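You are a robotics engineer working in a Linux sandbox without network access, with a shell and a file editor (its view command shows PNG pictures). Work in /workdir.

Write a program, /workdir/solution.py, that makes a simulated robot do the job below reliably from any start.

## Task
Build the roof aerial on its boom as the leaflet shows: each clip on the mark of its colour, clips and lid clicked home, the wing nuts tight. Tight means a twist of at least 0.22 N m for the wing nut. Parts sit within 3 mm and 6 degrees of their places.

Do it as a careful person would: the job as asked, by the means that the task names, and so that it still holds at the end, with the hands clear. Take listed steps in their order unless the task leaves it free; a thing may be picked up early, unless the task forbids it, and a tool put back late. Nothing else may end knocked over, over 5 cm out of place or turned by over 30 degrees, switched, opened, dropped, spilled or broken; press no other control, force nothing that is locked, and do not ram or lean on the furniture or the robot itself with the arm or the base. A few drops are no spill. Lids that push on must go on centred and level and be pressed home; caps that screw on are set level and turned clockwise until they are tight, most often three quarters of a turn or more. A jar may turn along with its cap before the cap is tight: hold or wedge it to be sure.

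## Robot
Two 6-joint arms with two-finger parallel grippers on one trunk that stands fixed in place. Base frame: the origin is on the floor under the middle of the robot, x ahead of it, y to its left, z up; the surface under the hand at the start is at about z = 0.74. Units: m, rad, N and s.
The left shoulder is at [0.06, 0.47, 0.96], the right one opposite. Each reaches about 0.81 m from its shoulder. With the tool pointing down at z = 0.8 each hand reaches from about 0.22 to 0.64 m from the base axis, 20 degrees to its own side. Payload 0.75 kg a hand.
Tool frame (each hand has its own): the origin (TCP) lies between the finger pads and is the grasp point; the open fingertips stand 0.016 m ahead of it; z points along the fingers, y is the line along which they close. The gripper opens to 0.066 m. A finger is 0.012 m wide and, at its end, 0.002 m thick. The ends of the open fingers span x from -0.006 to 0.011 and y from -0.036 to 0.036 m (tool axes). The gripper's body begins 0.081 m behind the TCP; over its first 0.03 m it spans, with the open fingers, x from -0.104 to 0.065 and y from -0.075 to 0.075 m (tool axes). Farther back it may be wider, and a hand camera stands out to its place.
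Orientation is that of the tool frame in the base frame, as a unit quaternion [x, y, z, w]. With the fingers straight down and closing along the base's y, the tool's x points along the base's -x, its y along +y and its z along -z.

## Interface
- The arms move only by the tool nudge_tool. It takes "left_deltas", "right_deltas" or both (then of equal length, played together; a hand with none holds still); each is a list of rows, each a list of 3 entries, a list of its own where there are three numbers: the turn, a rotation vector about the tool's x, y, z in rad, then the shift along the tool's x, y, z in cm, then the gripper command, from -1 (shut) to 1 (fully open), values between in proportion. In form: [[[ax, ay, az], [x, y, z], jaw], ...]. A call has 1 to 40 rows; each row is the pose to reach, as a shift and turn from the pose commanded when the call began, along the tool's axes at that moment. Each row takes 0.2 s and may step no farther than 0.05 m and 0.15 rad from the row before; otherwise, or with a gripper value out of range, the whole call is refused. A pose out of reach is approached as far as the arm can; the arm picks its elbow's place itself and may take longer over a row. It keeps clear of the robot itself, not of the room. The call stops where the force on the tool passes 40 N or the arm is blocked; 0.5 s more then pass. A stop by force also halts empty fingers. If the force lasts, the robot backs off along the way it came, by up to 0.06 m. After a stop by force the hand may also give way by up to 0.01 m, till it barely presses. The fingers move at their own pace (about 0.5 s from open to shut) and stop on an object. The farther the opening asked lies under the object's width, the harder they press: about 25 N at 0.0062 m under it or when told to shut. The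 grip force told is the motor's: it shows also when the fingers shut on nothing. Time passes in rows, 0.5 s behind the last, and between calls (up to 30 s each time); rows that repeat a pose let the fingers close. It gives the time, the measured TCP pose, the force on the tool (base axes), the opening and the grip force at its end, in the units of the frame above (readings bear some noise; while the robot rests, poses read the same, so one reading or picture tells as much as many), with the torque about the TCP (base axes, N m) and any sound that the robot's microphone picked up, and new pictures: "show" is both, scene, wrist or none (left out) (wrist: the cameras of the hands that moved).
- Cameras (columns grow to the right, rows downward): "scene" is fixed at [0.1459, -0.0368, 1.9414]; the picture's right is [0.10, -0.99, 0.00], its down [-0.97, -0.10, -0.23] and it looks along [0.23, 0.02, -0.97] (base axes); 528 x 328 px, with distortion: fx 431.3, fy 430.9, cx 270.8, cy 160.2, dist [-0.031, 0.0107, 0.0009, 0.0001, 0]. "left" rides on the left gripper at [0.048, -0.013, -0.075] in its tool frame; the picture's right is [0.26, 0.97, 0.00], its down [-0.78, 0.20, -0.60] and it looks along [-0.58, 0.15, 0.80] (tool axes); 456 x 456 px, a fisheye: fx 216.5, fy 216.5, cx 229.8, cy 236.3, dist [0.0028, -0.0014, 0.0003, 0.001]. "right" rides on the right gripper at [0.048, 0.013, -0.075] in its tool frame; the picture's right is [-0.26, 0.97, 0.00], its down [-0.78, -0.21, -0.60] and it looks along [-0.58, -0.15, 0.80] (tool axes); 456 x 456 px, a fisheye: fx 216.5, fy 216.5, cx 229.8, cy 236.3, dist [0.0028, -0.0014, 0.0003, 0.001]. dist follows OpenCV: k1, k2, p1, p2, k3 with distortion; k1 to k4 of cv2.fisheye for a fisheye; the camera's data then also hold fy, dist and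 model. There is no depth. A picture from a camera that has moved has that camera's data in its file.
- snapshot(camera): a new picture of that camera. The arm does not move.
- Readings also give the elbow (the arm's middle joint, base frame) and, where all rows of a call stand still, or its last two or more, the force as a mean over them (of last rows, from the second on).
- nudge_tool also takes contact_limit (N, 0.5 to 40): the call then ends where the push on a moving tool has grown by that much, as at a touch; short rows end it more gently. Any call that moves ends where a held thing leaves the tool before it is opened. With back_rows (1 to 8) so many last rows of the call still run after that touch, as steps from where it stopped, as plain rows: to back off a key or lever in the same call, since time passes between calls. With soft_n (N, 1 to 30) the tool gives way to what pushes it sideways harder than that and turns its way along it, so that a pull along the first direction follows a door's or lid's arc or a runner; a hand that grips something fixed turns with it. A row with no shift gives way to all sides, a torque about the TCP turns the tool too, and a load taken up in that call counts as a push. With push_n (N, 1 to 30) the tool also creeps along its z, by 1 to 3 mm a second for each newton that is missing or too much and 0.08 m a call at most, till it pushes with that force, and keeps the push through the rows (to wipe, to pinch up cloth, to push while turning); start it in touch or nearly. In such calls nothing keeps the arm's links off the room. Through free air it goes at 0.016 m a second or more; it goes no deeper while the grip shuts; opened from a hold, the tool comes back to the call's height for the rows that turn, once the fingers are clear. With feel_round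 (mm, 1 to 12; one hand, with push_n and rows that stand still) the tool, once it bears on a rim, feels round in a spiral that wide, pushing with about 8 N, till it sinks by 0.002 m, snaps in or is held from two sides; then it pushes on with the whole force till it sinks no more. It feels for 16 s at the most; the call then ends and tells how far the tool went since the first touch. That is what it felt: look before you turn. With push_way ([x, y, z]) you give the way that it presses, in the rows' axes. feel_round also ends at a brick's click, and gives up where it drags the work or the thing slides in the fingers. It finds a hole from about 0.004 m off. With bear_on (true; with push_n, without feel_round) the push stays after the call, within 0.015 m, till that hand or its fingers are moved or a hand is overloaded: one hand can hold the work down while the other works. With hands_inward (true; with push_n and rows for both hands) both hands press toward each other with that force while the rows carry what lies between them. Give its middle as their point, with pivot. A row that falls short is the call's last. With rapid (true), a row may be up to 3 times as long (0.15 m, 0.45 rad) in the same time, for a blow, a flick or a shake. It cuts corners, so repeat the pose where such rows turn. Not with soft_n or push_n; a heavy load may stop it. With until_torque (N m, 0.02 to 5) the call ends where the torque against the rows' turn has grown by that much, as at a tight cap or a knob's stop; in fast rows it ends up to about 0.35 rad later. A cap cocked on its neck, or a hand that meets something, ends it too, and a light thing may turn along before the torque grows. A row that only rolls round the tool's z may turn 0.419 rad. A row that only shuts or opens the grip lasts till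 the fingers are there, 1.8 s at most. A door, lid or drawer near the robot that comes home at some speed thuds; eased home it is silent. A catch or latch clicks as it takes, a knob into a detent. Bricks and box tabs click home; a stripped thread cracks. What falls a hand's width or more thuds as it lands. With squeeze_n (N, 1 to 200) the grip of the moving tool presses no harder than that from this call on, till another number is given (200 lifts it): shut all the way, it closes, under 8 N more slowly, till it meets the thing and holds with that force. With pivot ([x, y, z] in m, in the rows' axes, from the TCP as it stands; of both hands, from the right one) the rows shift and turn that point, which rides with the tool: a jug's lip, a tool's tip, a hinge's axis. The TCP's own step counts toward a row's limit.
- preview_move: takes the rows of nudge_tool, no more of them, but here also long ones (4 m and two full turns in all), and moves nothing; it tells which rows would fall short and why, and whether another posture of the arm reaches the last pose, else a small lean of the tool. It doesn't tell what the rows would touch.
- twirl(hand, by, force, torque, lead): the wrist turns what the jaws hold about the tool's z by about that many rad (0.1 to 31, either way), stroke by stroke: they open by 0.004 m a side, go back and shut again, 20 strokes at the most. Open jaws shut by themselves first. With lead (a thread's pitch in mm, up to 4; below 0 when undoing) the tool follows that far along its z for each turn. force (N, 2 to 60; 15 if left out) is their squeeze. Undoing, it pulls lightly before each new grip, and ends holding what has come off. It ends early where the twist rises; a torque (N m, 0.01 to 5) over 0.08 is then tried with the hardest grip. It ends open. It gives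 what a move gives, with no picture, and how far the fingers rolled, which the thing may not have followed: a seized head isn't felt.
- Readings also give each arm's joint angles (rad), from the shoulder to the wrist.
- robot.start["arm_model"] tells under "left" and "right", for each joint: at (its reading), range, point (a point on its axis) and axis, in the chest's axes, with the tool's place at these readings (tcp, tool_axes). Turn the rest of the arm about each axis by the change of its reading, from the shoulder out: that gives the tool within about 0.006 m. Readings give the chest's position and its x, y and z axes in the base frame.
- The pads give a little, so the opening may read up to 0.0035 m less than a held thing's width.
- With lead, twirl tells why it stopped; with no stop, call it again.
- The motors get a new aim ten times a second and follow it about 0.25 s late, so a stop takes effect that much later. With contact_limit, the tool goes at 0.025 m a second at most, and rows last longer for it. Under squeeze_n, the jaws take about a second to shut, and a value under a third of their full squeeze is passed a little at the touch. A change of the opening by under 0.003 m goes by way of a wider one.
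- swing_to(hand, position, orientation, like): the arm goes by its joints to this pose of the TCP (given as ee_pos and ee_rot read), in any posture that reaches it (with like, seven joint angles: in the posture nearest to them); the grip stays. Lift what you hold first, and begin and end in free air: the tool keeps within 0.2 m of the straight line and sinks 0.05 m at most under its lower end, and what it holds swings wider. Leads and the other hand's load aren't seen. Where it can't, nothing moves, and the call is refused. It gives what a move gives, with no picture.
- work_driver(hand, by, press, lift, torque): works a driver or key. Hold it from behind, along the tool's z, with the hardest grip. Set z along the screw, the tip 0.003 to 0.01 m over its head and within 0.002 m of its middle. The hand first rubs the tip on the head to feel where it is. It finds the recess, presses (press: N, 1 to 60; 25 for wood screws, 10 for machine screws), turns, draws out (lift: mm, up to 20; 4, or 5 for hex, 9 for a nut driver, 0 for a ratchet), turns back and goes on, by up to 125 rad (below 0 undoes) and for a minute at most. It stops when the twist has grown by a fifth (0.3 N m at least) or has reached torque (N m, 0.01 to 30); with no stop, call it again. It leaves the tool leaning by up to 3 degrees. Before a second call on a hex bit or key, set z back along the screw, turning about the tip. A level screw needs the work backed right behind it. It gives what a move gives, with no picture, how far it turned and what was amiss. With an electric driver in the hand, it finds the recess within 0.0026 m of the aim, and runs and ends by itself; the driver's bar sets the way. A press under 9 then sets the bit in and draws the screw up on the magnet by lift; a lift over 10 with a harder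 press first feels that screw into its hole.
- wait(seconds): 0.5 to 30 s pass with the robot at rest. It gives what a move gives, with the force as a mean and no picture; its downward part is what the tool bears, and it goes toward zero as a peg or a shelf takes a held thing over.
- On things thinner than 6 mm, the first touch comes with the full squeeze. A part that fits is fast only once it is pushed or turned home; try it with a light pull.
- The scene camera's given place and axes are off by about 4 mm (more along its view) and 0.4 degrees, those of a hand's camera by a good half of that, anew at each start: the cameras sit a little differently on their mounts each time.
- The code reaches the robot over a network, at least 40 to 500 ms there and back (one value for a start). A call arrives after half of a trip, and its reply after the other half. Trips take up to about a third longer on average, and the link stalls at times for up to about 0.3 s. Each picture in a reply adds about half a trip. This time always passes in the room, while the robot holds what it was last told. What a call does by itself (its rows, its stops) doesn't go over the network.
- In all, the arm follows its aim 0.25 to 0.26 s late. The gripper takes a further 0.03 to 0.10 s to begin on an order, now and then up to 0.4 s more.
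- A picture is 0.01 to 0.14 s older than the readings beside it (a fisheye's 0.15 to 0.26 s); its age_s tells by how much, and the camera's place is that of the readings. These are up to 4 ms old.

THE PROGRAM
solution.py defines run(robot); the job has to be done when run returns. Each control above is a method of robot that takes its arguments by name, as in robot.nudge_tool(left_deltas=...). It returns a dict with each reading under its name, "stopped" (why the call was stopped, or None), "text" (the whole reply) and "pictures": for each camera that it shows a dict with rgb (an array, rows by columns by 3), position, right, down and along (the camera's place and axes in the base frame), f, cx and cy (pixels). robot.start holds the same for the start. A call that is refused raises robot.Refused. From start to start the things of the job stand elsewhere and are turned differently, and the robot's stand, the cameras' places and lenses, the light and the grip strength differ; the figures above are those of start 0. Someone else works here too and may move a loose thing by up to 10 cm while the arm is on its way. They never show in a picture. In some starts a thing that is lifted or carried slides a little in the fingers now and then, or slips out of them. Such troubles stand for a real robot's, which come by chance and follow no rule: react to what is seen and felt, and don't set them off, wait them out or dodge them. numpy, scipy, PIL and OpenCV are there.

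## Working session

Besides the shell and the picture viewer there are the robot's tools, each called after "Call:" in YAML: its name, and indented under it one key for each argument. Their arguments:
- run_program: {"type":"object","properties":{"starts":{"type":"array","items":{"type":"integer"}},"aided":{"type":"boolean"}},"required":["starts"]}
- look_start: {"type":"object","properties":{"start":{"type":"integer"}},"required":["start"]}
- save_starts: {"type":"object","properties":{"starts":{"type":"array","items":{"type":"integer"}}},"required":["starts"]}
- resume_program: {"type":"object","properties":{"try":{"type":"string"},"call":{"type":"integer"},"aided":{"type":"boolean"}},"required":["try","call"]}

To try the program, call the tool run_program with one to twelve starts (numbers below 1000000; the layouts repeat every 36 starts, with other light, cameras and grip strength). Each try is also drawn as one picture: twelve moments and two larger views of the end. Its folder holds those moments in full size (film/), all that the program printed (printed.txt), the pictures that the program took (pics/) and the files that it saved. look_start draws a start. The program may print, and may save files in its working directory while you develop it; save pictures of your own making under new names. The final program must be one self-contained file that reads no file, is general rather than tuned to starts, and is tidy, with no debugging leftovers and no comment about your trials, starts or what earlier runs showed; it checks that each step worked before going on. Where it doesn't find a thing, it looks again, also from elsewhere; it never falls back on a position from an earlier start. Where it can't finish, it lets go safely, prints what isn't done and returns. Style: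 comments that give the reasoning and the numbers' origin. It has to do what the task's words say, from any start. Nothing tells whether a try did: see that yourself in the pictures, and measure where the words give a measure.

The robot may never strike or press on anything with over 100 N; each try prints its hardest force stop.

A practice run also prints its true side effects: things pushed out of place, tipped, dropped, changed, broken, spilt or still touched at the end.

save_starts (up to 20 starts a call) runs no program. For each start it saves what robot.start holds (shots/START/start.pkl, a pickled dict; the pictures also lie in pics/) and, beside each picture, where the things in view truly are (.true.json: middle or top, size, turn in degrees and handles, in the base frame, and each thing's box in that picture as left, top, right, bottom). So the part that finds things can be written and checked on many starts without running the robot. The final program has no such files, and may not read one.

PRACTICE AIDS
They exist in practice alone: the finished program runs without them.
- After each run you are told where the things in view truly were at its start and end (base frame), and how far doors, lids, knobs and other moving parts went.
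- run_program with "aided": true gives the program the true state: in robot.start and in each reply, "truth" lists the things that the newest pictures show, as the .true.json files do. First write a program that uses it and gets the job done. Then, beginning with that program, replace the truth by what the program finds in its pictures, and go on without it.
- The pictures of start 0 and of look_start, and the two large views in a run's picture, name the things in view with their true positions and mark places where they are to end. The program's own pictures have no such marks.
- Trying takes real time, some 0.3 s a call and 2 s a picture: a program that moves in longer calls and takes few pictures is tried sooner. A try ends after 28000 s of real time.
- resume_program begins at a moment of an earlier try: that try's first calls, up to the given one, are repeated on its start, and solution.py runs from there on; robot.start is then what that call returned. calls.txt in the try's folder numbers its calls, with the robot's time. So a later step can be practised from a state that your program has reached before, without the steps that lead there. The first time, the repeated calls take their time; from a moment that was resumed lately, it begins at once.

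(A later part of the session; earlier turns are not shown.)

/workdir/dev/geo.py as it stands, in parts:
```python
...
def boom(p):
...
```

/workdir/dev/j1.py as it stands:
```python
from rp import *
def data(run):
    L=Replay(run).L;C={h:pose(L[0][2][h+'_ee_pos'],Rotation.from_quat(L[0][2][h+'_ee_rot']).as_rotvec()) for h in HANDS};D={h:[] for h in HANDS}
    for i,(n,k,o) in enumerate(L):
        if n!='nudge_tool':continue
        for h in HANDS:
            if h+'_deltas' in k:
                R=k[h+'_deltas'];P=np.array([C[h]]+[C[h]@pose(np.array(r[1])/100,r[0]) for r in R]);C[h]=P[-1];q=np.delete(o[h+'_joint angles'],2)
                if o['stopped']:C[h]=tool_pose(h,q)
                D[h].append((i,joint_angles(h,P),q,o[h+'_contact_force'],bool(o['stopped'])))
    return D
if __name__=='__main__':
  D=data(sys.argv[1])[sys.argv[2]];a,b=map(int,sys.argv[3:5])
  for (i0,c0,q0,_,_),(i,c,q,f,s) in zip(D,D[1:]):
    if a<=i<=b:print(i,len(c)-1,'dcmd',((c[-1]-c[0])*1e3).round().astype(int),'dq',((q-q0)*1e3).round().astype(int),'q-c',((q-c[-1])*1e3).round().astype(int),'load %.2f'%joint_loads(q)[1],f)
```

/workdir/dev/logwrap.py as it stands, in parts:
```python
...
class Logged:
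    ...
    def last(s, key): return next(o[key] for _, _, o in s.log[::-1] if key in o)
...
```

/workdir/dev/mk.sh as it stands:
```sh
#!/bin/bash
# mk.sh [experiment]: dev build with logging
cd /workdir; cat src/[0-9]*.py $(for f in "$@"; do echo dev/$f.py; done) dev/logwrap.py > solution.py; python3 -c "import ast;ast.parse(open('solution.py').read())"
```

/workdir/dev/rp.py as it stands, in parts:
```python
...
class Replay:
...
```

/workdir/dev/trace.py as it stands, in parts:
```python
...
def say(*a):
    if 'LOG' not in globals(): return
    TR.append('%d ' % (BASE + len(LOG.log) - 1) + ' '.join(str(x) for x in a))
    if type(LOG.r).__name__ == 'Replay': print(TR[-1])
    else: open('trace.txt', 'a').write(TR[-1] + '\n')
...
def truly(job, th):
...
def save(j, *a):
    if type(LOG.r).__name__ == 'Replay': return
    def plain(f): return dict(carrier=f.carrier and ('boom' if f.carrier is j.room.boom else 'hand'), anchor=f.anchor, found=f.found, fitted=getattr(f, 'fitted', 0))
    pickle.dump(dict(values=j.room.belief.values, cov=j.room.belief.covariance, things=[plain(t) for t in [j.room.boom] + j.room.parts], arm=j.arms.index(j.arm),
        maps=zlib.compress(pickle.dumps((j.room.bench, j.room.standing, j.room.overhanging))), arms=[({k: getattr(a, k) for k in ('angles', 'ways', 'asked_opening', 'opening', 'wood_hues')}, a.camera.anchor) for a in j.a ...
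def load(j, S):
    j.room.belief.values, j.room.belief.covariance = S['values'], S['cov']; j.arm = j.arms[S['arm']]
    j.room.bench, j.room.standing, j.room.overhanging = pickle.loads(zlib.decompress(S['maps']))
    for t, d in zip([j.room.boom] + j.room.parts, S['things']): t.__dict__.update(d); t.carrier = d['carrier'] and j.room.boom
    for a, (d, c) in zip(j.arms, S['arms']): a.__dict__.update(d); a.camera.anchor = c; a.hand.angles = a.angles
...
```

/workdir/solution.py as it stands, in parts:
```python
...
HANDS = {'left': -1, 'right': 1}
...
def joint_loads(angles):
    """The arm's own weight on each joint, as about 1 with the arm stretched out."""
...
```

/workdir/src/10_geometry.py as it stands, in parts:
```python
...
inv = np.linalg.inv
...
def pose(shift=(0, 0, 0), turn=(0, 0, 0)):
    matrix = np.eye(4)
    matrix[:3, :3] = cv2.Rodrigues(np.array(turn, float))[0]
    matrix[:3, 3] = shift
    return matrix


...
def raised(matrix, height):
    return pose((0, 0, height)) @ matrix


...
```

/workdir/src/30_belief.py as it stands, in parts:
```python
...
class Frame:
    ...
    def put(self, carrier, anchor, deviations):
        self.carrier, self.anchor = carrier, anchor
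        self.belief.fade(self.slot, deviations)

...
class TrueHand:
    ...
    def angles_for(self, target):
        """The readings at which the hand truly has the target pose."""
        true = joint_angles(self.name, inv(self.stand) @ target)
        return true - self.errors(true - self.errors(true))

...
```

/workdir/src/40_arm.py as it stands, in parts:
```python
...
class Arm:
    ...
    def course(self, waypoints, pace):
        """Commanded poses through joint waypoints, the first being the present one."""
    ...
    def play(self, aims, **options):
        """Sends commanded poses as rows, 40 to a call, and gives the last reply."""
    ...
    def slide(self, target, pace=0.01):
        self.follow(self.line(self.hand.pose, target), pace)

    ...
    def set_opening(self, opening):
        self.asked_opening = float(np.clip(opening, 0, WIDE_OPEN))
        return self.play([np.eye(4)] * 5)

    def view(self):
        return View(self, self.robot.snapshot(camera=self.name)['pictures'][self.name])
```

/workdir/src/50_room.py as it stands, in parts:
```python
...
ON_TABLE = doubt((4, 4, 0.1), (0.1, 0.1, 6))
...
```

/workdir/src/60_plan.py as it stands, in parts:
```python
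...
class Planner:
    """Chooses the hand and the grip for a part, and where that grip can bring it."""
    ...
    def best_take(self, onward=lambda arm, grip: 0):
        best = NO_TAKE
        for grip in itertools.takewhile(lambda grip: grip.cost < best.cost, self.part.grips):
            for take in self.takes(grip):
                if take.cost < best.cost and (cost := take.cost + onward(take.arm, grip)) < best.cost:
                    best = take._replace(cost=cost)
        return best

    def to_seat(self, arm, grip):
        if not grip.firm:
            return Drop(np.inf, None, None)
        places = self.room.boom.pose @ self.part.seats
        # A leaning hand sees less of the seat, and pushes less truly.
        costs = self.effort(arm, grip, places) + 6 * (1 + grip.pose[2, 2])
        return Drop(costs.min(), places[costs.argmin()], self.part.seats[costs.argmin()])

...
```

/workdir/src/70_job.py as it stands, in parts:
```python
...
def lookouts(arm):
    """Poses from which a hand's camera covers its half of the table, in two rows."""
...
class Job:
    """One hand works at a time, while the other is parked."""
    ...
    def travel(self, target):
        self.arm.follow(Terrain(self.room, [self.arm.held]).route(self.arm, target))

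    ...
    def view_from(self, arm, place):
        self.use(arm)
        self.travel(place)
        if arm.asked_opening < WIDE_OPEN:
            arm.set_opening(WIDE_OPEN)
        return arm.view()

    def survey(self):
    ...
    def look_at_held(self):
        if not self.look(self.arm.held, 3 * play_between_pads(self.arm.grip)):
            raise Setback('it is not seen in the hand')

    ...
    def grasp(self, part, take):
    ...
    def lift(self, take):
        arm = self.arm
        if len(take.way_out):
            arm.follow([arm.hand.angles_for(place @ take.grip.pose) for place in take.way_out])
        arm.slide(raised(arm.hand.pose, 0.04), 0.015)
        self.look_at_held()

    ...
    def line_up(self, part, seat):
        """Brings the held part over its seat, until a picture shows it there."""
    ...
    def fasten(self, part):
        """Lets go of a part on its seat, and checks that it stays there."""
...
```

View /workdir/tmp/a.png

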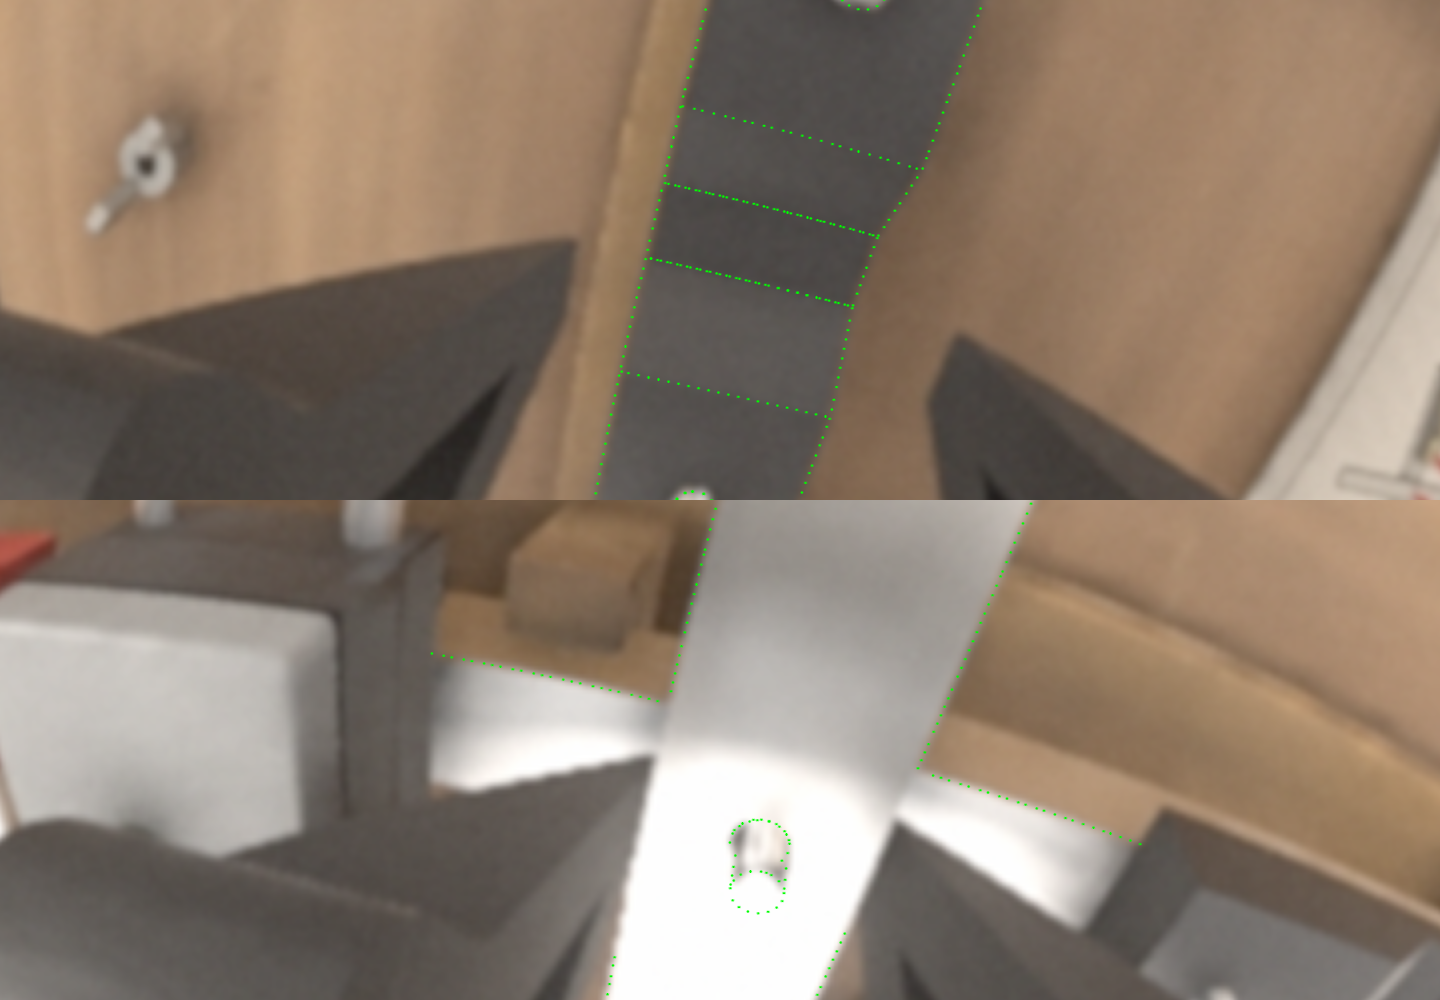

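```bash
cd /workdir && cat > dev/x6.py <<'E'


import os
def run(robot):
    S = int(os.getcwd().split('start')[-1]) if 'start' in os.getcwd() else -1
    rng = np.random.default_rng(S + 1); job = Job(robot); job.survey(); room = job.room; save(job)
    if S < 39:
        for part in room.parts[9:13]:
            plan = Planner(room, job.arms, part); take = plan.best_take(lambda *h: plan.to_seat(*h).cost)
            if not take.arm: say('skip', part.name); continue
            arm = take.arm; job.grasp(part, take); job.lift(take); seat = plan.to_seat(arm, take.grip).seat
            job.travel(raised(room.boom.pose @ seat, part.hover + .015) @ inv(part.local)); job.look_at_held()
            for k in range(4):
                job.line_up(part, seat); a = k * 2.1
                arm.slide(pose(np.array([np.cos(a), np.sin(a), 0]) * (.002 if k < 3 else 0)) @ raised(room.boom.pose @ seat, part.hover - .004) @ inv(part.local), .004)
                t = LOG.last('clock'); r = arm.play([np.eye(4)] * 3, push_n=6, feel_round=6, push_way=(-arm.hand.pose[2, :3]).tolist())
                print(part.name, k, '%.0f s' % (r['clock'] - t), arm.force, r['stopped'], {q: v for q, v in r.items() if q not in LOG.log[1][2]})
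                job.look_at_held()
                if k < 3: arm.slide(raised(arm.hand.pose, part.hover))
            job.fasten(part)
    else:
        for part in room.parts:
            take = Planner(room, job.arms, part).best_take()
            try:
                if not take.arm: continue
                arm = take.arm; job.grasp(part, take); job.lift(take)
                a = rng.uniform(0, 7); way = np.array([np.cos(a), np.sin(a), rng.uniform(0, .8)]) * .04; way[0] = abs(way[0]) * np.sign(room.boom.pose[0, 3] - part.pose[0, 3])
                aims = arm.course([arm.hand.angles_for(pose(2 * way) @ arm.hand.pose)], .03)
                if np.isnan(aims).any(): aims = [np.eye(4)] * 3
                arm.asked_opening = arm.opening + .008; r = arm.play(aims); arm.held = None; part.put(None, part.pose, ON_TABLE); part.found = False
                arm.slide(raised(arm.hand.pose, .04)); arm.view(); print(part.name, truly(job, part).split('err')[0], r.get('heard'))
            except (Setback, ValueError) as e: print(part.name, e); job.arm.held = None; job.arm.set_opening(.06)
        for arm in job.arms:
            for place in lookouts(arm): job.view_from(arm, place)
        save(job)
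E
dev/mk.sh trace x6
```

```text
(no output)
```

Call:
run_program:
  starts: [36,37,39,40,41,43]
  aided: true

```text
start 36: the program ran to its end; ended at 620 s after 261 calls; force stops 0; side effects: ae boom is still touched; ae nut2 is still touched; picture: runs/022_start36/film.png
truly, at the start (base frame, m): flat reflector middle [0.34, 0.206, 0.75], turned -15.0 degrees; mast saddle middle [0.536, 0.501, 0.748], turned -5.0 degrees; mast strap middle [0.4, 0.517, 0.747], turned -169.0 degrees; red director middle [0.552, -0.362, 0.753], turned -3.0 degrees; orange director middle [0.327, -0.193, 0.753], turned -11.0 degrees; yellow director middle [0.658, -0.227, 0.753], turned 104.0 degrees; green director middle [0.557, -0.101, 0.753], turned -151.0 degrees; blue director middle [0.675, -0.367, 0.753], turned 54.0 degrees; purple director middle [0.397, -0.181, 0.753], turned 178.0 degrees; white director middle [0.452, -0.434, 0.753], turned 122.0 degrees; folded dipole middle [0.525, 0.422, 0.758], turned -84.0 degrees; dipole lid middle [0.568, 0.16, 0.752], turned -131.0 degrees; wing nut middle [0.425, 0.25, 0.751], turned 122.0 degrees; wing nut middle [0.709, 0.36, 0.751], turned -36.0 degrees; wing nut middle [0.607, 0.555, 0.751], turned 47.0 degrees; aerial boom middle [0.485, 0.06, 0.792], turned -90.0 degrees
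truly, at the end (base frame, m): flat reflector middle [0.485, 0.181, 0.786], turned 89.0 degrees; mast saddle middle [0.485, 0.282, 0.796], turned -90.0 degrees; mast strap middle [0.485, 0.282, 0.811], turned 90.0 degrees; red director middle [0.552, -0.362, 0.753], turned -3.0 degrees; orange director middle [0.327, -0.193, 0.753], turned -11.0 degrees; yellow director middle [0.658, -0.227, 0.753], turned 104.0 degrees; green director middle [0.557, -0.101, 0.753], turned -151.0 degrees; blue director middle [0.675, -0.367, 0.753], turned 54.0 degrees; purple director middle [0.397, -0.181, 0.753], turned 178.0 degrees; white director middle [0.452, -0.434, 0.753], turned 122.0 degrees; folded dipole middle [0.525, 0.422, 0.758], turned -84.0 degrees; dipole lid middle [0.568, 0.16, 0.752], turned -131.0 degrees; wing nut middle [0.425, 0.25, 0.751], turned 122.0 degrees; wing nut middle [0.709, 0.36, 0.751], turned -36.0 degrees; wing nut middle [0.488, 0.17, 0.816], turned 126.0 degrees; aerial boom middle [0.485, 0.06, 0.792], turned -90.0 degrees
an force': [0.03, 0.04, -0.04], 'the left tool went since the first touch': [-0.001, 0.0019, -0.0003]}
strap 0 19 s [-1.4 -1.6 11.1] None {'left_mean force': [0.42, -0.05, 7.07], 'right_mean force': [0.01, -0.02, 0.02], 'the left tool went since the first touch': [-0.0043, 0.0013, -0.0118]}
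strap 1 8 s [-2.3  0.2  0.4] stopped in row 2 (left hand): it sank and bears again, or is held from two sides; the commanded pose is now the measured one {'left_mean force': [1.02, 0.39, 6.5], 'right_mean force': [-0.01, 0.03, 0.03], 'the left tool went since the first touch': [-0.001, -0.003, -0.011], 'stopped in row 2 (left hand)': 'it sank and bears again, or is held from two sides; the commanded pose is now the measured one'}
strap 2 18 s [2.7 3.1 8.9] None {'left_mean force': [-0.31, 0.36, 7.31], 'right_mean force': [-0.07, -0.01, -0.02], 'the left tool went since the first touch': [0.0012, 0.001, -0.0021]}
strap 3 18 s [-1.3 -4.7  7.5] None {'left_mean force': [0.42, -1.48, 6.85], 'right_mean force': [-0.02, -0.08, -0.02], 'the left tool went since the first touch': [-0.002, 0.0023, -0.0006]}
wing nut 1 0 14 s [ 2.6 -1.4  3.9] stopped in row 2 (left hand): it sank and bears again, or is held from two sides; the commanded pose is now the measured one {'left_mean force': [0.42, 0.22, 6.96], 'right_mean force': [-0.06, 0.03, 0.01], 'the left tool went since the first touch': [-0.0024, 0.0001, -0.0086], 'stopped in row 2 (left hand)': 'it sank and bears again, or is held from two sides; the commanded pose is now the measured one'}
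wing nut 1 1 18 s [ 2.7 -8.1  7.6] None {'left_mean force': [-1.54, -2.12, 7.87], 'right_mean force': [-0.09, -0.04, 0.02], 'the left tool went since the first touch': [0.0012, 0.0001, -0.0018]}
wing nut 1 2 17 s [-0.6  2.2  6.6] None {'left_mean force': [0.18, 0.2, 7.51], 'right_mean force': [0.06, 0.01, 0.0], 'the left tool went since the first touch': [0.004, -0.0026, -0.0022]}
wing nut 1 3 17 s [-2.3  4.4  9.1] None {'left_mean force': [1.73, 0.15, 7.51], 'right_mean force': [0.0, 0.02, -0.03], 'the left tool went since the first touch': [0.0015, -0.0096, -0.0001]}
Traceback (most recent call last):
  File "solution.py", line 1761, in run
    try: _run(LOG)
         ~~~~^^^^^
  File "solution.py", line 1718, in run
    job.look_at_held()
    ~~~~~~~~~~~~~~~~^^
  File "solution.py", line 1417, in look_at_held
    raise Setback('it is not seen in the hand')
<run_path>.Setback: it is not seen in the hand

calls 262 pics 78 cpu 148 wall 822

start 37: the program ran to its end; ended at 110 s after 48 calls; force stops 0; side effects: none; picture: runs/022_start37/film.png
truly, at the start (base frame, m): flat reflector middle [0.489, 0.35, 0.75], turned -91.0 degrees; mast saddle middle [0.319, 0.524, 0.748], turned -170.0 degrees; mast strap middle [0.509, 0.528, 0.747], turned 153.0 degrees; red director middle [0.321, -0.177, 0.753], turned 15.0 degrees; orange director middle [0.276, -0.395, 0.753], turned 1.0 degrees; yellow director middle [0.538, -0.373, 0.753], turned 2.0 degrees; green director middle [0.385, -0.446, 0.753], turned 3.0 degrees; blue director middle [0.68, -0.167, 0.753], turned -84.0 degrees; purple director middle [0.461, -0.386, 0.753], turned -145.0 degrees; white director middle [0.666, -0.302, 0.753], turned -98.0 degrees; folded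 dipole middle [0.43, 0.416, 0.758], turned -89.0 degrees; dipole lid middle [0.528, -0.047, 0.752], turned -88.0 degrees; wing nut middle [0.303, 0.21, 0.751], turned 53.0 degrees; wing nut middle [0.515, 0.176, 0.751], turned 77.0 degrees; wing nut middle [0.318, 0.017, 0.751], turned -108.0 degrees; aerial boom middle [0.435, 0.01, 0.792], turned -90.0 degrees
truly, at the end (base frame, m): flat reflector middle [0.489, 0.35, 0.75], turned -91.0 degrees; mast saddle middle [0.373, 0.482, 0.748], turned 159.0 degrees; mast strap middle [0.509, 0.528, 0.747], turned 153.0 degrees; red director middle [0.321, -0.177, 0.753], turned 15.0 degrees; orange director middle [0.276, -0.395, 0.753], turned 1.0 degrees; yellow director middle [0.538, -0.373, 0.753], turned 2.0 degrees; green director middle [0.385, -0.446, 0.753], turned 3.0 degrees; blue director middle [0.68, -0.167, 0.753], turned -84.0 degrees; purple director middle [0.461, -0.386, 0.753], turned -145.0 degrees; white director middle [0.666, -0.302, 0.753], turned -98.0 degrees; folded dipole middle [0.43, 0.416, 0.758], turned -89.0 degrees; dipole lid middle [0.528, -0.047, 0.752], turned -88.0 degrees; wing nut middle [0.303, 0.21, 0.751], turned 53.0 degrees; wing nut middle [0.515, 0.176, 0.751], turned 77.0 degrees; wing nut middle [0.318, 0.017, 0.751], turned -108.0 degrees; address label middle [0.399, 0.645, 0.815], turned -90.0 degrees
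ne 1712, in run
    job.travel(raised(room.boom.pose @ seat, part.hover + .015) @ inv(part.local)); job.look_at_held()
    ~~~~~~~~~~^^^^^^^^^^^^^^^^^^^^^^^^^^^^^^^^^^^^^^^^^^^^^^^^^^^^^^^^^^^^^^^^^^^^
  File "solution.py", line 1360, in travel
    self.arm.follow(Terrain(self.room, [self.arm.held]).route(self.arm, target))
    ~~~~~~~~~~~~~~~^^^^^^^^^^^^^^^^^^^^^^^^^^^^^^^^^^^^^^^^^^^^^^^^^^^^^^^^^^^^^
  File "solution.py", line 784, in follow
    raise Setback(stopped)
<run_path>.Setback: stopped in row 11 (left hand): the held thing left the tool; the commanded pose is now the measured one

calls 49 pics 21 cpu 105 wall 357

start 39: the program ran to its end; ended at 492 s after 285 calls; force stops 0; side effects: none; picture: runs/022_start39/film.png
truly, at the start (base frame, m): flat reflector middle [0.404, 0.351, 0.75], turned -93.0 degrees; mast saddle middle [0.323, 0.249, 0.748], turned 91.0 degrees; mast strap middle [0.573, 0.51, 0.747], turned -106.0 degrees; red director middle [0.423, -0.435, 0.753], turned 26.0 degrees; orange director middle [0.515, -0.531, 0.753], turned 170.0 degrees; yellow director middle [0.659, -0.421, 0.753], turned -142.0 degrees; green director middle [0.317, -0.363, 0.753], turned 7.0 degrees; blue director middle [0.509, -0.144, 0.753], turned 61.0 degrees; purple director middle [0.665, -0.253, 0.753], turned 75.0 degrees; white director middle [0.368, -0.203, 0.753], turned -34.0 degrees; folded dipole middle [0.394, 0.413, 0.758], turned -92.0 degrees; dipole lid middle [0.536, 0.261, 0.752], turned 27.0 degrees; wing nut middle [0.534, 0.023, 0.751], turned -118.0 degrees; wing nut middle [0.383, 0.244, 0.751], turned 171.0 degrees; wing nut middle [0.475, 0.137, 0.751], turned -120.0 degrees; aerial boom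 middle [0.435, 0.01, 0.792], turned -90.0 degrees
truly, at the end (base frame, m): flat reflector middle [0.405, 0.351, 0.75], turned -93.0 degrees; mast saddle middle [0.324, 0.249, 0.748], turned 91.0 degrees; mast strap middle [0.572, 0.51, 0.747], turned -106.0 degrees; red director middle [0.422, -0.435, 0.753], turned 26.0 degrees; orange director middle [0.53, -0.534, 0.748], turned -15.0 degrees; yellow director middle [0.659, -0.423, 0.753], turned -142.0 degrees; green director middle [0.268, -0.309, 0.753], turned 4.0 degrees; blue director middle [0.51, -0.177, 0.753], turned 35.0 degrees; purple director middle [0.664, -0.251, 0.753], turned 75.0 degrees; white director middle [0.367, -0.203, 0.753], turned -34.0 degrees; folded dipole middle [0.396, 0.412, 0.758], turned -92.0 degrees; dipole lid middle [0.538, 0.259, 0.752], turned 27.0 degrees; wing nut middle [0.533, 0.022, 0.751], turned -118.0 degrees; wing nut middle [0.382, 0.243, 0.751], turned 171.0 degrees; wing nut middle [0.47, 0.139, 0.751], turned -117.0 degrees; address label middle [0.399, 0.645, 0.815], turned -90.0 degrees
truly, parts that move: brown mailer right inner wall turns from 90 (shut) to 0 (open) degrees: 0 at the start, 0 to 0 on the way, 0 at the end; brown mailer right wall top turns from 90 (shut) to 0 (open) degrees: 0 at the start, 0 to 0 on the way, 0 at the end
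red director true [ -13. -445.   13.] 26.0/0  None
orange director true [  95. -544.    8.] -15.0/90  None
yellow director true [ 224. -433.   13.] -142.0/0  None
green director it is not where it was
blue director true [  75. -187.   13.] 35.0/0  None
purple director true [ 229. -261.   13.] 75.0/0  None
white director true [ -68. -213.   13.] -34.0/0  None
dipole true [-39. 402.  18.] -92.0/0  None
lid true [103. 249.  12.] 27.0/0  None
saddle true [-111.  239.    8.] 91.0/0  None
reflector true [-30. 341.  10.] -93.0/0  None
strap true [137. 500.   7.] -106.0/0  None
wing nut 1 true [-53. 233.  11.] 171.0/0  None
wing nut 2 true [-53. 233.  11.] 171.0/0  None
wing nut 3 true [ 35. 129.  11.] -117.0/0  None
calls 286 pics 78 cpu 137 wall 589

start 40: the program ran to its end; ended at 506 s after 292 calls; force stops 0; side effects: none; picture: runs/022_start40/film.png
truly, at the start (base frame, m): flat reflector middle [0.473, 0.365, 0.75], turned -91.0 degrees; mast saddle middle [0.363, 0.18, 0.748], turned 70.0 degrees; mast strap middle [0.55, 0.515, 0.747], turned -16.0 degrees; red director middle [0.466, -0.484, 0.753], turned 8.0 degrees; orange director middle [0.316, -0.358, 0.753], turned -14.0 degrees; yellow director middle [0.555, -0.165, 0.753], turned 11.0 degrees; green director middle [0.41, -0.357, 0.753], turned 5.0 degrees; blue director middle [0.695, -0.312, 0.753], turned 29.0 degrees; purple director middle [0.378, -0.114, 0.753], turned -101.0 degrees; white director middle [0.588, -0.539, 0.753], turned -25.0 degrees; folded dipole middle [0.476, 0.417, 0.758], turned -90.0 degrees; dipole lid middle [0.591, -0.002, 0.752], turned -29.0 degrees; wing nut middle [0.444, 0.217, 0.751], turned 63.0 degrees; wing nut middle [0.386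, 0.039, 0.751], turned 21.0 degrees; wing nut middle [0.641, 0.539, 0.751], turned 23.0 degrees; aerial boom middle [0.485, 0.01, 0.792], turned -90.0 degrees
truly, at the end (base frame, m): flat reflector middle [0.476, 0.349, 0.75], turned -82.0 degrees; mast saddle middle [0.365, 0.176, 0.748], turned 70.0 degrees; mast strap middle [0.549, 0.515, 0.747], turned -17.0 degrees; red director middle [0.464, -0.482, 0.753], turned 8.0 degrees; orange director middle [0.317, -0.358, 0.753], turned -15.0 degrees; yellow director middle [0.555, -0.166, 0.753], turned 11.0 degrees; green director middle [0.41, -0.357, 0.753], turned 5.0 degrees; blue director middle [0.697, -0.311, 0.753], turned 28.0 degrees; purple director middle [0.377, -0.115, 0.753], turned -102.0 degrees; white director middle [0.586, -0.539, 0.753], turned -25.0 degrees; folded dipole middle [0.478, 0.416, 0.758], turned -91.0 degrees; dipole lid middle [0.591, -0.005, 0.752], turned -28.0 degrees; wing nut middle [0.444, 0.219, 0.751], turned 63.0 degrees; wing nut middle [0.409, 0.092, 0.751], turned 26.0 degrees; wing nut middle [0.641, 0.542, 0.751], turned 22.0 degrees; address label middle [0.449, 0.645, 0.815], turned -90.0 degrees
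red director true [ -21. -492.   13.] 8.0/0  None
orange director true [-168. -368.   13.] -15.0/0  None
yellow director true [  70. -176.   13.] 11.0/0  None
green director true [ -75. -367.   13.] 5.0/0  None
blue director true [ 212. -321.   13.] 28.0/0  None
purple director true [-108. -125.   13.] -102.0/0  None
white director true [ 101. -549.   13.] -25.0/0  None
dipole true [ -7. 406.  18.] -91.0/0  None
lid true [106. -15.  12.] -28.0/0  None
saddle true [-120.  166.    8.] 70.0/0  None
reflector true [ -9. 339.  10.] -82.0/0  None
strap true [ 64. 505.   7.] -17.0/0  None
wing nut 1 true [-41. 209.  11.] 63.0/0  None
wing nut 2 it is not where it was
wing nut 3 true [156. 532.  11.] 22.0/0  None
calls 293 pics 78 cpu 143 wall 590

start 41: the program ran to its end; ended at 524 s after 306 calls; force stops 0; side effects: none; picture: runs/022_start41/film.png
truly, at the start (base frame, m): flat reflector middle [0.461, 0.388, 0.75], turned -88.0 degrees; mast saddle middle [0.306, 0.563, 0.748], turned -99.0 degrees; mast strap middle [0.393, 0.554, 0.747], turned -105.0 degrees; red director middle [0.436, -0.351, 0.753], turned -8.0 degrees; orange director middle [0.377, -0.154, 0.753], turned -26.0 degrees; yellow director middle [0.667, -0.177, 0.753], turned 90.0 degrees; green director middle [0.32, -0.364, 0.753], turned -122.0 degrees; blue director middle [0.618, -0.364, 0.753], turned -61.0 degrees; purple director middle [0.288, -0.201, 0.753], turned -8.0 degrees; white director middle [0.506, -0.409, 0.753], turned 4.0 degrees; folded dipole middle [0.429, 0.448, 0.758], turned -89.0 degrees; dipole lid middle [0.53, 0.162, 0.752], turned -154.0 degrees; wing nut middle [0.275, 0.014, 0.751], turned 67.0 degrees; wing nut middle [0.533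, 0.281, 0.751], turned 85.0 degrees; wing nut middle [0.345, 0.133, 0.751], turned -124.0 degrees; aerial boom middle [0.435, 0.06, 0.792], turned -90.0 degrees
truly, at the end (base frame, m): flat reflector middle [0.464, 0.389, 0.75], turned -89.0 degrees; mast saddle middle [0.309, 0.565, 0.748], turned -99.0 degrees; mast strap middle [0.394, 0.555, 0.747], turned -105.0 degrees; red director middle [0.437, -0.351, 0.753], turned -8.0 degrees; orange director middle [0.377, -0.153, 0.753], turned -26.0 degrees; yellow director middle [0.669, -0.177, 0.753], turned 90.0 degrees; green director middle [0.321, -0.363, 0.753], turned -122.0 degrees; blue director middle [0.622, -0.365, 0.753], turned -60.0 degrees; purple director middle [0.287, -0.202, 0.753], turned -8.0 degrees; white director middle [0.508, -0.408, 0.753], turned 3.0 degrees; folded dipole middle [0.431, 0.449, 0.758], turned -89.0 degrees; wing nut middle [0.534, 0.281, 0.751], turned 85.0 degrees; address label middle [0.399, 0.695, 0.815], turned -90.0 degrees; label feeder middle [0.436, 0.695, 0.777], turned -90.0 degrees
red director true [   2. -411.   13.] -8.0/0  None
orange director true [ -58. -213.   13.] -26.0/0  None
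yellow director true [ 234. -237.   13.] 90.0/0  None
green director true [-114. -423.   13.] -122.0/0  None
blue director true [ 187. -425.   13.] -60.0/0  None
purple director true [-148. -262.   13.] -8.0/0  None
white director true [  73. -468.   13.] 3.0/0  None
dipole true [ -4. 389.  18.] -89.0/0  None
lid true [ 96. 102.  12.] -154.0/0  None
saddle true [-126.  505.    8.] -99.0/0  None
reflector true [ 29. 329.  10.] -89.0/0  None
strap true [-41. 495.   7.] -105.0/0  None
wing nut 1 true [ 99. 221.  11.] 85.0/0  None
wing nut 2 true [-89.  74.  11.] -124.0/0  None
wing nut 3 true [-89.  74.  11.] -124.0/0  None
calls 307 pics 80 cpu 141 wall 586

start 43: the program ran to its end; ended at 547 s after 290 calls; force stops 0; side effects: none; picture: runs/022_start43/film.png
truly, at the start (base frame, m): flat reflector middle [0.51, 0.298, 0.75], turned -90.0 degrees; mast saddle middle [0.441, 0.431, 0.748], turned 155.0 degrees; mast strap middle [0.612, 0.465, 0.747], turned 71.0 degrees; red director middle [0.391, -0.239, 0.753], turned 17.0 degrees; orange director middle [0.297, -0.444, 0.753], turned 178.0 degrees; yellow director middle [0.586, -0.462, 0.753], turned -5.0 degrees; green director middle [0.7, -0.483, 0.753], turned 126.0 degrees; blue director middle [0.454, -0.44, 0.753], turned 168.0 degrees; purple director middle [0.544, -0.251, 0.753], turned 16.0 degrees; white director middle [0.362, -0.457, 0.753], turned 172.0 degrees; folded dipole middle [0.479, 0.353, 0.758], turned -92.0 degrees; dipole lid middle [0.36, -0.022, 0.752], turned 129.0 degrees; wing nut middle [0.557, 0.204, 0.751], turned -166.0 degrees; wing nut middle [0.392, -0.089, 0.751], turned -62.0 degrees; wing nut middle [0.381, 0.045, 0.751], turned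 -173.0 degrees; aerial boom middle [0.485, -0.04, 0.792], turned -90.0 degrees
truly, at the end (base frame, m): flat reflector middle [0.51, 0.298, 0.75], turned -90.0 degrees; mast saddle middle [0.441, 0.436, 0.748], turned 158.0 degrees; mast strap middle [0.615, 0.466, 0.747], turned 71.0 degrees; orange director middle [0.299, -0.443, 0.753], turned 177.0 degrees; yellow director middle [0.588, -0.463, 0.753], turned -4.0 degrees; green director middle [0.701, -0.482, 0.753], turned 126.0 degrees; blue director middle [0.468, -0.443, 0.748], turned -13.0 degrees; purple director middle [0.545, -0.251, 0.753], turned 15.0 degrees; white director middle [0.363, -0.458, 0.753], turned 172.0 degrees; folded dipole middle [0.48, 0.386, 0.76], turned -86.0 degrees; dipole lid middle [0.361, -0.022, 0.752], turned 129.0 degrees; wing nut middle [0.556, 0.203, 0.751], turned -167.0 degrees; wing nut middle [0.394, -0.088, 0.751], turned -62.0 degrees; wing nut middle [0.382, 0.043, 0.751], turned -173.0 degrees; address label middle [0.449, 0.595, 0.815], turned -90.0 degrees; label feeder middle [0.486, 0.595, 0.777], turned -90.0 degrees
red director true [ -94. -199.   13.] 17.0/0  None
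orange director true [-186. -403.   13.] 177.0/0  None
yellow director true [ 103. -423.   13.] -4.0/0  None
green director true [ 216. -442.   13.] 126.0/0  None
blue director true [ -17. -403.    8.] -13.0/90  None
purple director true [  60. -211.   13.] 15.0/0  None
white director true [-122. -418.   13.] 172.0/0  None
dipole true [ -5. 426.  20.] -86.0/8  None
lid true [-124.   18.   12.] 129.0/0  None
saddle it has moved
reflector the fingers missed it
strap true [130. 506.   7.] 71.0/0  None
wing nut 1 true [-104.   85.   11.] -173.0/0  None
wing nut 2 true [ 71. 243.  11.] -167.0/0  None
wing nut 3 true [-103.   83.   11.] -173.0/0  None
calls 291 pics 76 cpu 142 wall 601
```

```bash
cd /workdir; sed 's/{.*first touch.://; s/stopped in row.*one/SANK/' runs/022_start36/printed.txt | cut -c1-80 | head -8; tail -22 runs/022_start36/trace.txt | cut -c1-150 | sed 's/look held//'; python3 - <<'E'
import pickle
L=pickle.load(open('runs/022_start43/log.pkl','rb'))
for i,(n,k,o) in enumerate(L):
    if 'left_deltas' in k and k['left_deltas'][0][2]==-1 and len(k['left_deltas'])==4:print(i,o['left_grip_width'],o['left_ee_pos'],o['left_contact_force'])
E
grep "10\.\] -90" runs/022_start43/trace.txt
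```

```text
saddle 0 19 s [-9.1 -1.2  8.7] None  [-0.0005, 0.0023, -0.0005]}
saddle 1 19 s [ 3.  -5.9  8.3] None  [0.0016, 0.0002, -0.0003]}
saddle 2 4 s [-2.4  1.2  0.2] SANK'}
saddle 3 19 s [ 0.8 -3.8  5.9] None  [0.0001, 0.0019, -0.0003]}
reflector 0 9 s [ 2.  -0.7  3.7] SANK'}
reflector 1 9 s [0.5 0.3 4.7] SANK'}
reflector 2 9 s [-1.4  1.1  5.2] SANK'}
reflector 3 18 s [ 1.5 -4.6 -1.2] None  [-0.001, 0.0019, -0.0003]}
185    w24.4 boom 0.98 part 0.98 0.61 true [  0. 221.  88.] 90.0/1 err [ 1.  -0.8 -1.7] -1/0 off [ 2.1 14.8  0.1]
189    w24.4 boom 0.97 part 0.95 0.58 true [ -1. 223.  87.] 90.0/1 err [ 1.2 -0.4 -1.3] -1/0 off [ 0.6 14.2  0.2]
192    w23.8 boom 0.88 part 0.96 0.52 true [ -1. 223.  72.] 90.0/1 err [ 0.4  0.2 -1.7] -1/1 off [ 1.3 -1.2  0.9]
196   look free w37.7 boom 0.93 part 0.99 0.56 true [ -1. 223.  71.] 90.0/0 err [0.9 0.2 1.3] -1/1 off [1.2 0.8 0.5]
199   look free w26.7 boom 0.94 part 0.90 0.66 true [122. 495.  11.] 47.0/0 err [0.2 0.2 0.3] -1/0 
208    w13.9 boom 0.91 part 0.85 0.40 true [123. 495.  53.] 47.0/0 err [ 0.1 -0.4  0.7] -1/0 
210    w13.9 boom 0.92 part 0.84 0.28 true [ -1. 123.  94.] 150.0/0 err [ 1.1 -0.  -0.1] -1/0 off [ 1.  26.   0.3]
215    w13.9 boom 0.92 part 0.84 0.16 true [  1. 119.  82.] 150.0/1 err [ 1.1  0.7 -0.3] -1/1 off [ 3.3 13.8  0.9]
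220    w13.9 boom 0.97 part 0.86 0.15 true [ -2. 123.  78.] 150.0/1 err [ 0.5  0.3 -0.8] -1/1 off [2.1 9.3 0.6]
225    w13.9 boom 0.98 part 0.82 0.14 true [ -1. 121.  79.] 150.0/1 err [ 0.5  0.1 -0.7] -1/0 off [ 1.  10.4  0.1]
227    w13.9 boom 0.95 part 0.87 0.18 true [  0. 123.  79.] 151.0/1 err [ 0.7  0.  -0.1] -1/0 off [ 1.3 11.   0.2]
229   * None stopped in row 2 (left hand): it sank and bears again, or is held from two sides
230    w13.9 boom 0.93 part 0.75 0.19 true [  3. 120.  70.] 151.0/21 err [ 2.1  0.2 -3.4] -2/13 off [ 2.9 -1.  13.3]
233    w13.9 boom 0.97 part 0.84 0.35 true [ -4. 122.  81.] 152.0/6 err [-0.2  1.4 -0.6] -1/6 off [ 5.6 12.6  6.1]
238    w13.9 boom 0.96 part 0.86 0.23 true [  1. 121.  79.] 150.0/1 err [-1.3  1.1  0.1] -1/0 off [ 0.4 11.2  0.3]
241    w13.9 boom 0.95 part 0.86 0.16 true [  1. 122.  74.] 149.0/2 err [-2.2  1.3  0.3] -1/3 off [2.2 6.4 2.7]
245    w14.2 boom 0.95 part 0.87 0.14 true [  2. 121.  78.] 149.0/2 err [-1.9  1.1  1.1] 0/1 off [ 0.2 11.2  0.7]
248    w13.9 boom 0.94 part 0.74 0.21 true [  8. 117.  75.] 150.0/7 err [-0.6 -0.   0.8] -1/6 off [7.8 7.9 5.9]
254    w13.9 boom 0.96 part 0.67 0.17 true [  2. 120.  79.] 145.0/1 err [-0.4  0.3  1.2] 5/0 off [ 2.4 12.3  0.4]
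256    w13.9 boom 0.94 part 0.66 0.22 true [ -1. 122.  77.] 144.0/1 err [-1.5  1.1  0.6] 4/0 off [2.8 9.7 0.4]
258    w13.9 boom 0.96 part 0.89 0.27 true [  2. 121.  78.] 146.0/1 err [-2.   1.   2.1] 1/1 off [ 0.3 12.2  1.4]
261   BADLOOK held w13.3 boom 0.95 part 0.59 0.04 true [  3. 110.  76.] 126.0/1 err [0.5 0.9 1.2] 21/2 off [11.9  9.3  2. ]
152 0.0396 [0.4819, 0.3556, 0.7765] [-2.9, 1.1, 1.0]
169 0.0489 [0.3693, -0.0172, 0.7657] [4.1, -5.8, -0.6]
190 0.0 [0.5156, 0.2989, 0.7782] [0.0, -0.8, -1.3]
203 0.0252 [0.6139, 0.4678, 0.7611] [0.5, -0.7, 0.4]
237 0.0141 [0.5583, 0.2069, 0.7612] [8.4, -3.6, -0.7]
250 0.0141 [0.3892, 0.0525, 0.7589] [-3.8, 5.9, 1.6]
181   look free w38.1 boom 0.83 part 1.00 0.78 true [ 25. 338.  10.] -90.0/0 err [-0.7  0.5  0.8] -1/0 
```

```bash
cd /workdir/dev && python3 j1.py 022_start43 left 182 191;python3 j1.py 022_start36 left 211 226; python3 - <<'E'
from rp import *
L=Replay('022_start43').L
print([L[i][2]['left_ee_pos'] for i in range(182,191)])
E
```

```text
182 5 dcmd [  3  32  -4  15 -39  -7] dq [  7  41  -9   8 -35   4] q-c [-1 -6  4  8  4 -4] load 0.98 [-4.3, 1.8, 1.7]
183 3 dcmd [ -8 -51  19   2  12  -5] dq [ -4 -13   4   7   3  -9] q-c [  3  31 -10  13  -4  -8] load 0.97 [4.4, -3.1, -2.4]
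184 3 dcmd [-1 47  2 -9  0  8] dq [-2  7  3 -5  4  4] q-c [  2  -9  -9  18   0 -12] load 0.97 [-0.7, 0.2, 1.3]
185 3 dcmd [  6 -44   0   0 -10   0] dq [ 0 -3  2 -3 -4  3] q-c [-5 33 -7 15  6 -9] load 0.97 [4.1, -2.5, -2.0]
186 4 dcmd [  1  82   2   7 -43  -8] dq [  4  45   0   3 -36  -5] q-c [-1 -4 -9 10 13 -5] load 0.98 [-2.9, 0.3, 0.8]
187 3 dcmd [ -6 -49   2   0  -6   6] dq [ -4 -10   2   5 -11   0] q-c [  1  35  -9  15   8 -12] load 0.98 [4.6, -2.6, -2.3]
188 3 dcmd [ 5 45  0 -7 10  0] dq [ 2  7  1 -7  7  3] q-c [-2 -3 -8 16  5 -9] load 0.98 [-3.7, 1.0, 0.6]
189 3 dcmd [  1 -47 -14   6 -11  -7] dq [  0 -14  -1   2 -12  -5] q-c [-2 30  5 11  4 -7] load 0.98 [1.0, -1.1, -2.1]
190 4 dcmd [0 0 0 0 0 0] dq [ 2 -2  0  0  0  0] q-c [ 0 28  5 11  4 -7] load 0.98 [0.0, -0.8, -1.3]
191 4 dcmd [0 0 0 0 0 0] dq [ 0  0 -2  2  0  0] q-c [ 0 28  3 13  4 -7] load 0.98 [1.5, -0.5, -1.6]
211 4 dcmd [  3  17  22  -6 -44   4] dq [  0  21  14  -3 -39   2] q-c [ -9  23  32 -18 -66  -1] load 1.01 [0.8, -1.2, 1.3]
212 2 dcmd [ 1  0  1  0 -1  2] dq [ 0  0  6  0 -5  0] q-c [-10  23  37 -18 -70  -2] load 1.01 [-0.6, 0.7, 0.9]
213 3 dcmd [  1   1 -18   0  10   2] dq [ 2  1 -2  0  5  2] q-c [ -8  22  53 -18 -74  -2] load 1.01 [-3.9, 4.5, 1.2]
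214 3 dcmd [ -1 -41  -8   0  -6   0] dq [  1  -8  -2  -2 -14   3] q-c [ -7  55  58 -20 -82   1] load 1.01 [5.1, -2.2, -1.3]
216 3 dcmd [-5 42 28  6 12  1] dq [-3  8  7  5 18  4] q-c [ -4  21  37 -21 -76   3] load 1.01 [0.8, -0.1, 3.7]
217 3 dcmd [  5 -41 -29  -7 -12  -8] dq [ 2 -5 -5 -3 -7 -2] q-c [ -7  57  61 -16 -71   9] load 1.01 [1.4, -1.4, -2.2]
218 3 dcmd [ 1 41  8  0 -4  0] dq [ 0  2 -2  0 -5 -3] q-c [ -8  18  51 -16 -72   7] load 1.01 [-4.2, 4.5, 0.7]
219 3 dcmd [ 0 -1 17  0  9  6] dq [ 1  2  5 -4  7  1] q-c [ -7  22  39 -20 -74   2] load 1.01 [-1.7, 1.4, 0.8]
221 3 dcmd [ -7 -41 -24   9 -10   1] dq [ -3  -7  -3  11 -14   2] q-c [ -3  56  61 -18 -77   3] load 1.01 [2.6, -1.2, -2.5]
222 3 dcmd [  7  41  27 -11  10  -9] dq [ 3  1  9 -9  7 -5] q-c [ -7  16  43 -16 -81   6] load 1.01 [1.2, -0.2, 1.0]
223 3 dcmd [  0   3 -19   6   1   7] dq [  0   7 -11   2   7   7] q-c [ -7  20  51 -20 -74   6] load 1.01 [-2.3, 1.8, 1.7]
224 3 dcmd [ -1 -43  10   0  -8  -7] dq [  0  -3   4   2  -7 -11] q-c [ -7  60  45 -18 -73   3] load 1.01 [5.7, -2.9, -1.3]
226 3 dcmd [-6 -2  1 -7  0 13] dq [-1 -2  1 -7  0 13] q-c [ -2  60  45 -18 -73   3] load 1.01 [4.8, -4.1, -2.7]
[[0.5127, 0.2992, 0.7897], [0.513, 0.2998, 0.7942], [0.5108, 0.3025, 0.79], [0.5111, 0.3026, 0.7914], [0.5097, 0.3006, 0.7696], [0.5138, 0.3001, 0.7743], [0.5105, 0.3015, 0.7701], [0.5151, 0.2995, 0.7775], [0.5156, 0.2989, 0.7782]]
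```

```bash
cd /workdir/dev && cat > j2.py <<'E'
from j1 import *
for run in ('021_start51','021_start37','021_start52','022_start39','022_start40','022_start41','022_start43'):
  for h in HANDS:
    D=data(run)[h];R=[[] for _ in range(6)];S=[[] for _ in range(6)];way=np.zeros(6)
    for (i0,c0,q0,_,s0),(i,c,q,f,s) in zip(D,D[1:]):
        d=np.diff(c,axis=0);new=way.copy()
        for r in d:new=np.where(abs(r)>.0012,np.sign(r),new)
        dc=c[-1]-c[0];ld=joint_loads(q)[1]
        if len(c)<=4 and not s and not s0 and abs(f[2])<5:
            for j in range(6):
                if abs(dc[j])>.0012:(R if new[j]!=way[j] else S)[j].append((dc[j]-q[j]+q0[j])*new[j]*1e3*((.022/(.005+.017*ld)) if j==1 and new[j]!=way[j] else 1))
        way=new
    if len(R[0])>15:print(run[-2:],h[0],len(R[1]),'rev',np.array([np.median(r) for r in R]),np.array([np.std(r) for r in R]),'same',np.array([np.median(r) for r in S]),np.array([np.std(r) for r in S]))
E
python3 j2.py; sed -n 1,40p ../runs/011_start0/calls.txt | cut -c1-100 | head -5; tail -60 ../runs/011_start0/solution.py | head -32
```

```text
51 l 102 rev [ 3.7 40.5  8.3  2.1  3.6  3.5] [2.1 4.5 4.5 3.3 4.4 5.7] same [-0.7 -0.8 -0.6 -1.3 -2.8 -1.8] [1.5 7.4 4.8 2.9 4.5 5.4]
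51 r 62 rev [ 4.1 41.1 12.2  3.   6.1  4.3] [1.8 6.9 6.3 3.8 4.8 3.4] same [-0.3 -1.2 -0.3 -2.2 -1.6 -0.6] [2.7 6.8 5.4 4.3 5.4 3.7]
37 l 15 rev [ 3.4 44.3 10.7  2.4  4.1  3.6] [2.2 6.6 3.6 3.7 5.6 5. ] same [-0.5 -1.2 -0.4  0.2 -1.  -0.8] [2.  2.6 6.2 3.2 4.5 4.8]
37 r 36 rev [ 3.8 41.2  8.1  3.6  4.3  4.6] [1.4 8.5 5.3 2.5 5.2 4.1] same [-0.6 -1.5 -1.8 -1.1 -0.4 -2.7] [0.8 2.9 4.5 4.8 3.6 6.1]
52 r 47 rev [ 3.4 40.4  9.5  2.8  5.8  2.9] [2.  8.6 4.5 3.8 4.7 4.3] same [-0.5 -0.1 -2.1 -2.3 -2.1 -1.7] [1.9 3.6 3.8 4.9 4.9 5.9]
40 l 13 rev [ 3.1 41.1 11.2  2.4  5.   3.6] [2.3 4.5 6.3 3.7 4.  4.1] same [-1.5 -2.2 -4.  -0.9 -1.5 -0.5] [1.4 2.4 5.1 4.3 5.  4.8]
41 l 17 rev [ 2.2 40.3  8.7  4.1  2.   3.7] [2.2 2.8 5.2 3.6 4.5 5.1] same [ nan -0.7 -0.1 -2.5 -3.7 -2.1] [nan 2.3 3.7 4.8 6.2 3.4]
1 1.8 s nudge_tool
2 2.8 s nudge_tool
3 3.8 s nudge_tool
4 4.9 s nudge_tool
5 5.9 s nudge_tool
            turns[score > best] = turn
            best = np.maximum(best, score)
        while best.max() > 0.06:
            cell = np.unravel_index(best.argmax(), best.shape)
            yield best[cell], pose((*ground[cell], TABLE), (0, 0, turns[cell]))
            best[norm(ground - ground[cell], axis=-1) < 0.025] = 0

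    def find(self, thing, views, ground=GRID):
        """Looks for a thing all over the ground, and confirms it by its edges."""
        thing.found = False
        for score, place in itertools.islice(self.likely_places(thing, views, ground), 4):
            thing.put(None, place, ON_TABLE)
            fits = [self.observe(view, [thing])[thing] for view in best_views(views, place)[:4]]
            print(thing.name, '%.2f' % score, [(round(float(f.support), 2), round(float(f.contrast), 2)) for f in fits])
            if any(fit.good for fit in fits):
                thing.found = True
                break
        return thing.found


def run(robot):
    a = Arm(robot, 'right', Belief()); a.follow([joint_angles('right', pose((.45, -.2, .86)) @ FINGERS_DOWN)])
    q0 = a.angles; c0 = joint_angles('right', a.aim(a.angles, a.ways)); c = c0; R = []
    def go(d):
        nonlocal c
        a.play([tool_pose('right', c), tool_pose('right', c + d), tool_pose('right', c + d)]); c = c + d; R.append(np.r_[c - c0, a.angles - q0] * 1e3)
    for i in range(6): go(np.zeros(6))
    for j, s in ((5, 3), (3, 3), (0, 2), (4, 3), (2, 5)):
        for sg in [1] * 8 + [-1] * 8: go(np.eye(6)[j] * s * sg * 1e-3)
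    for i in range(16): go(np.array([20, 80, -60, 20, -30, 30]) * 1e-3 * (-1) ** i)
    np.save('R.npy', R)
numpy/_core/fromnumeric.py:3860: RuntimeWarning: Mean of empty slice.
  return _methods._mean(a, axis=axis, dtype=dtype,
numpy/_core/_methods.py:144: RuntimeWarning: invalid value encountered in scalar divide
  ret = ret.dtype.type(ret / rcount)
numpy/_core/_methods.py:222: RuntimeWarning: Degrees of freedom <= 0 for slice
  ret = _var(a, axis=axis, dtype=dtype, out=out, ddof=ddof,
numpy/_core/_methods.py:180: RuntimeWarning: invalid value encountered in divide
  arrmean = um.true_divide(arrmean, div, out=arrmean,
numpy/_core/_methods.py:214: RuntimeWarning: invalid value encountered in scalar divide
  ret = ret.dtype.type(ret / rcount)
```

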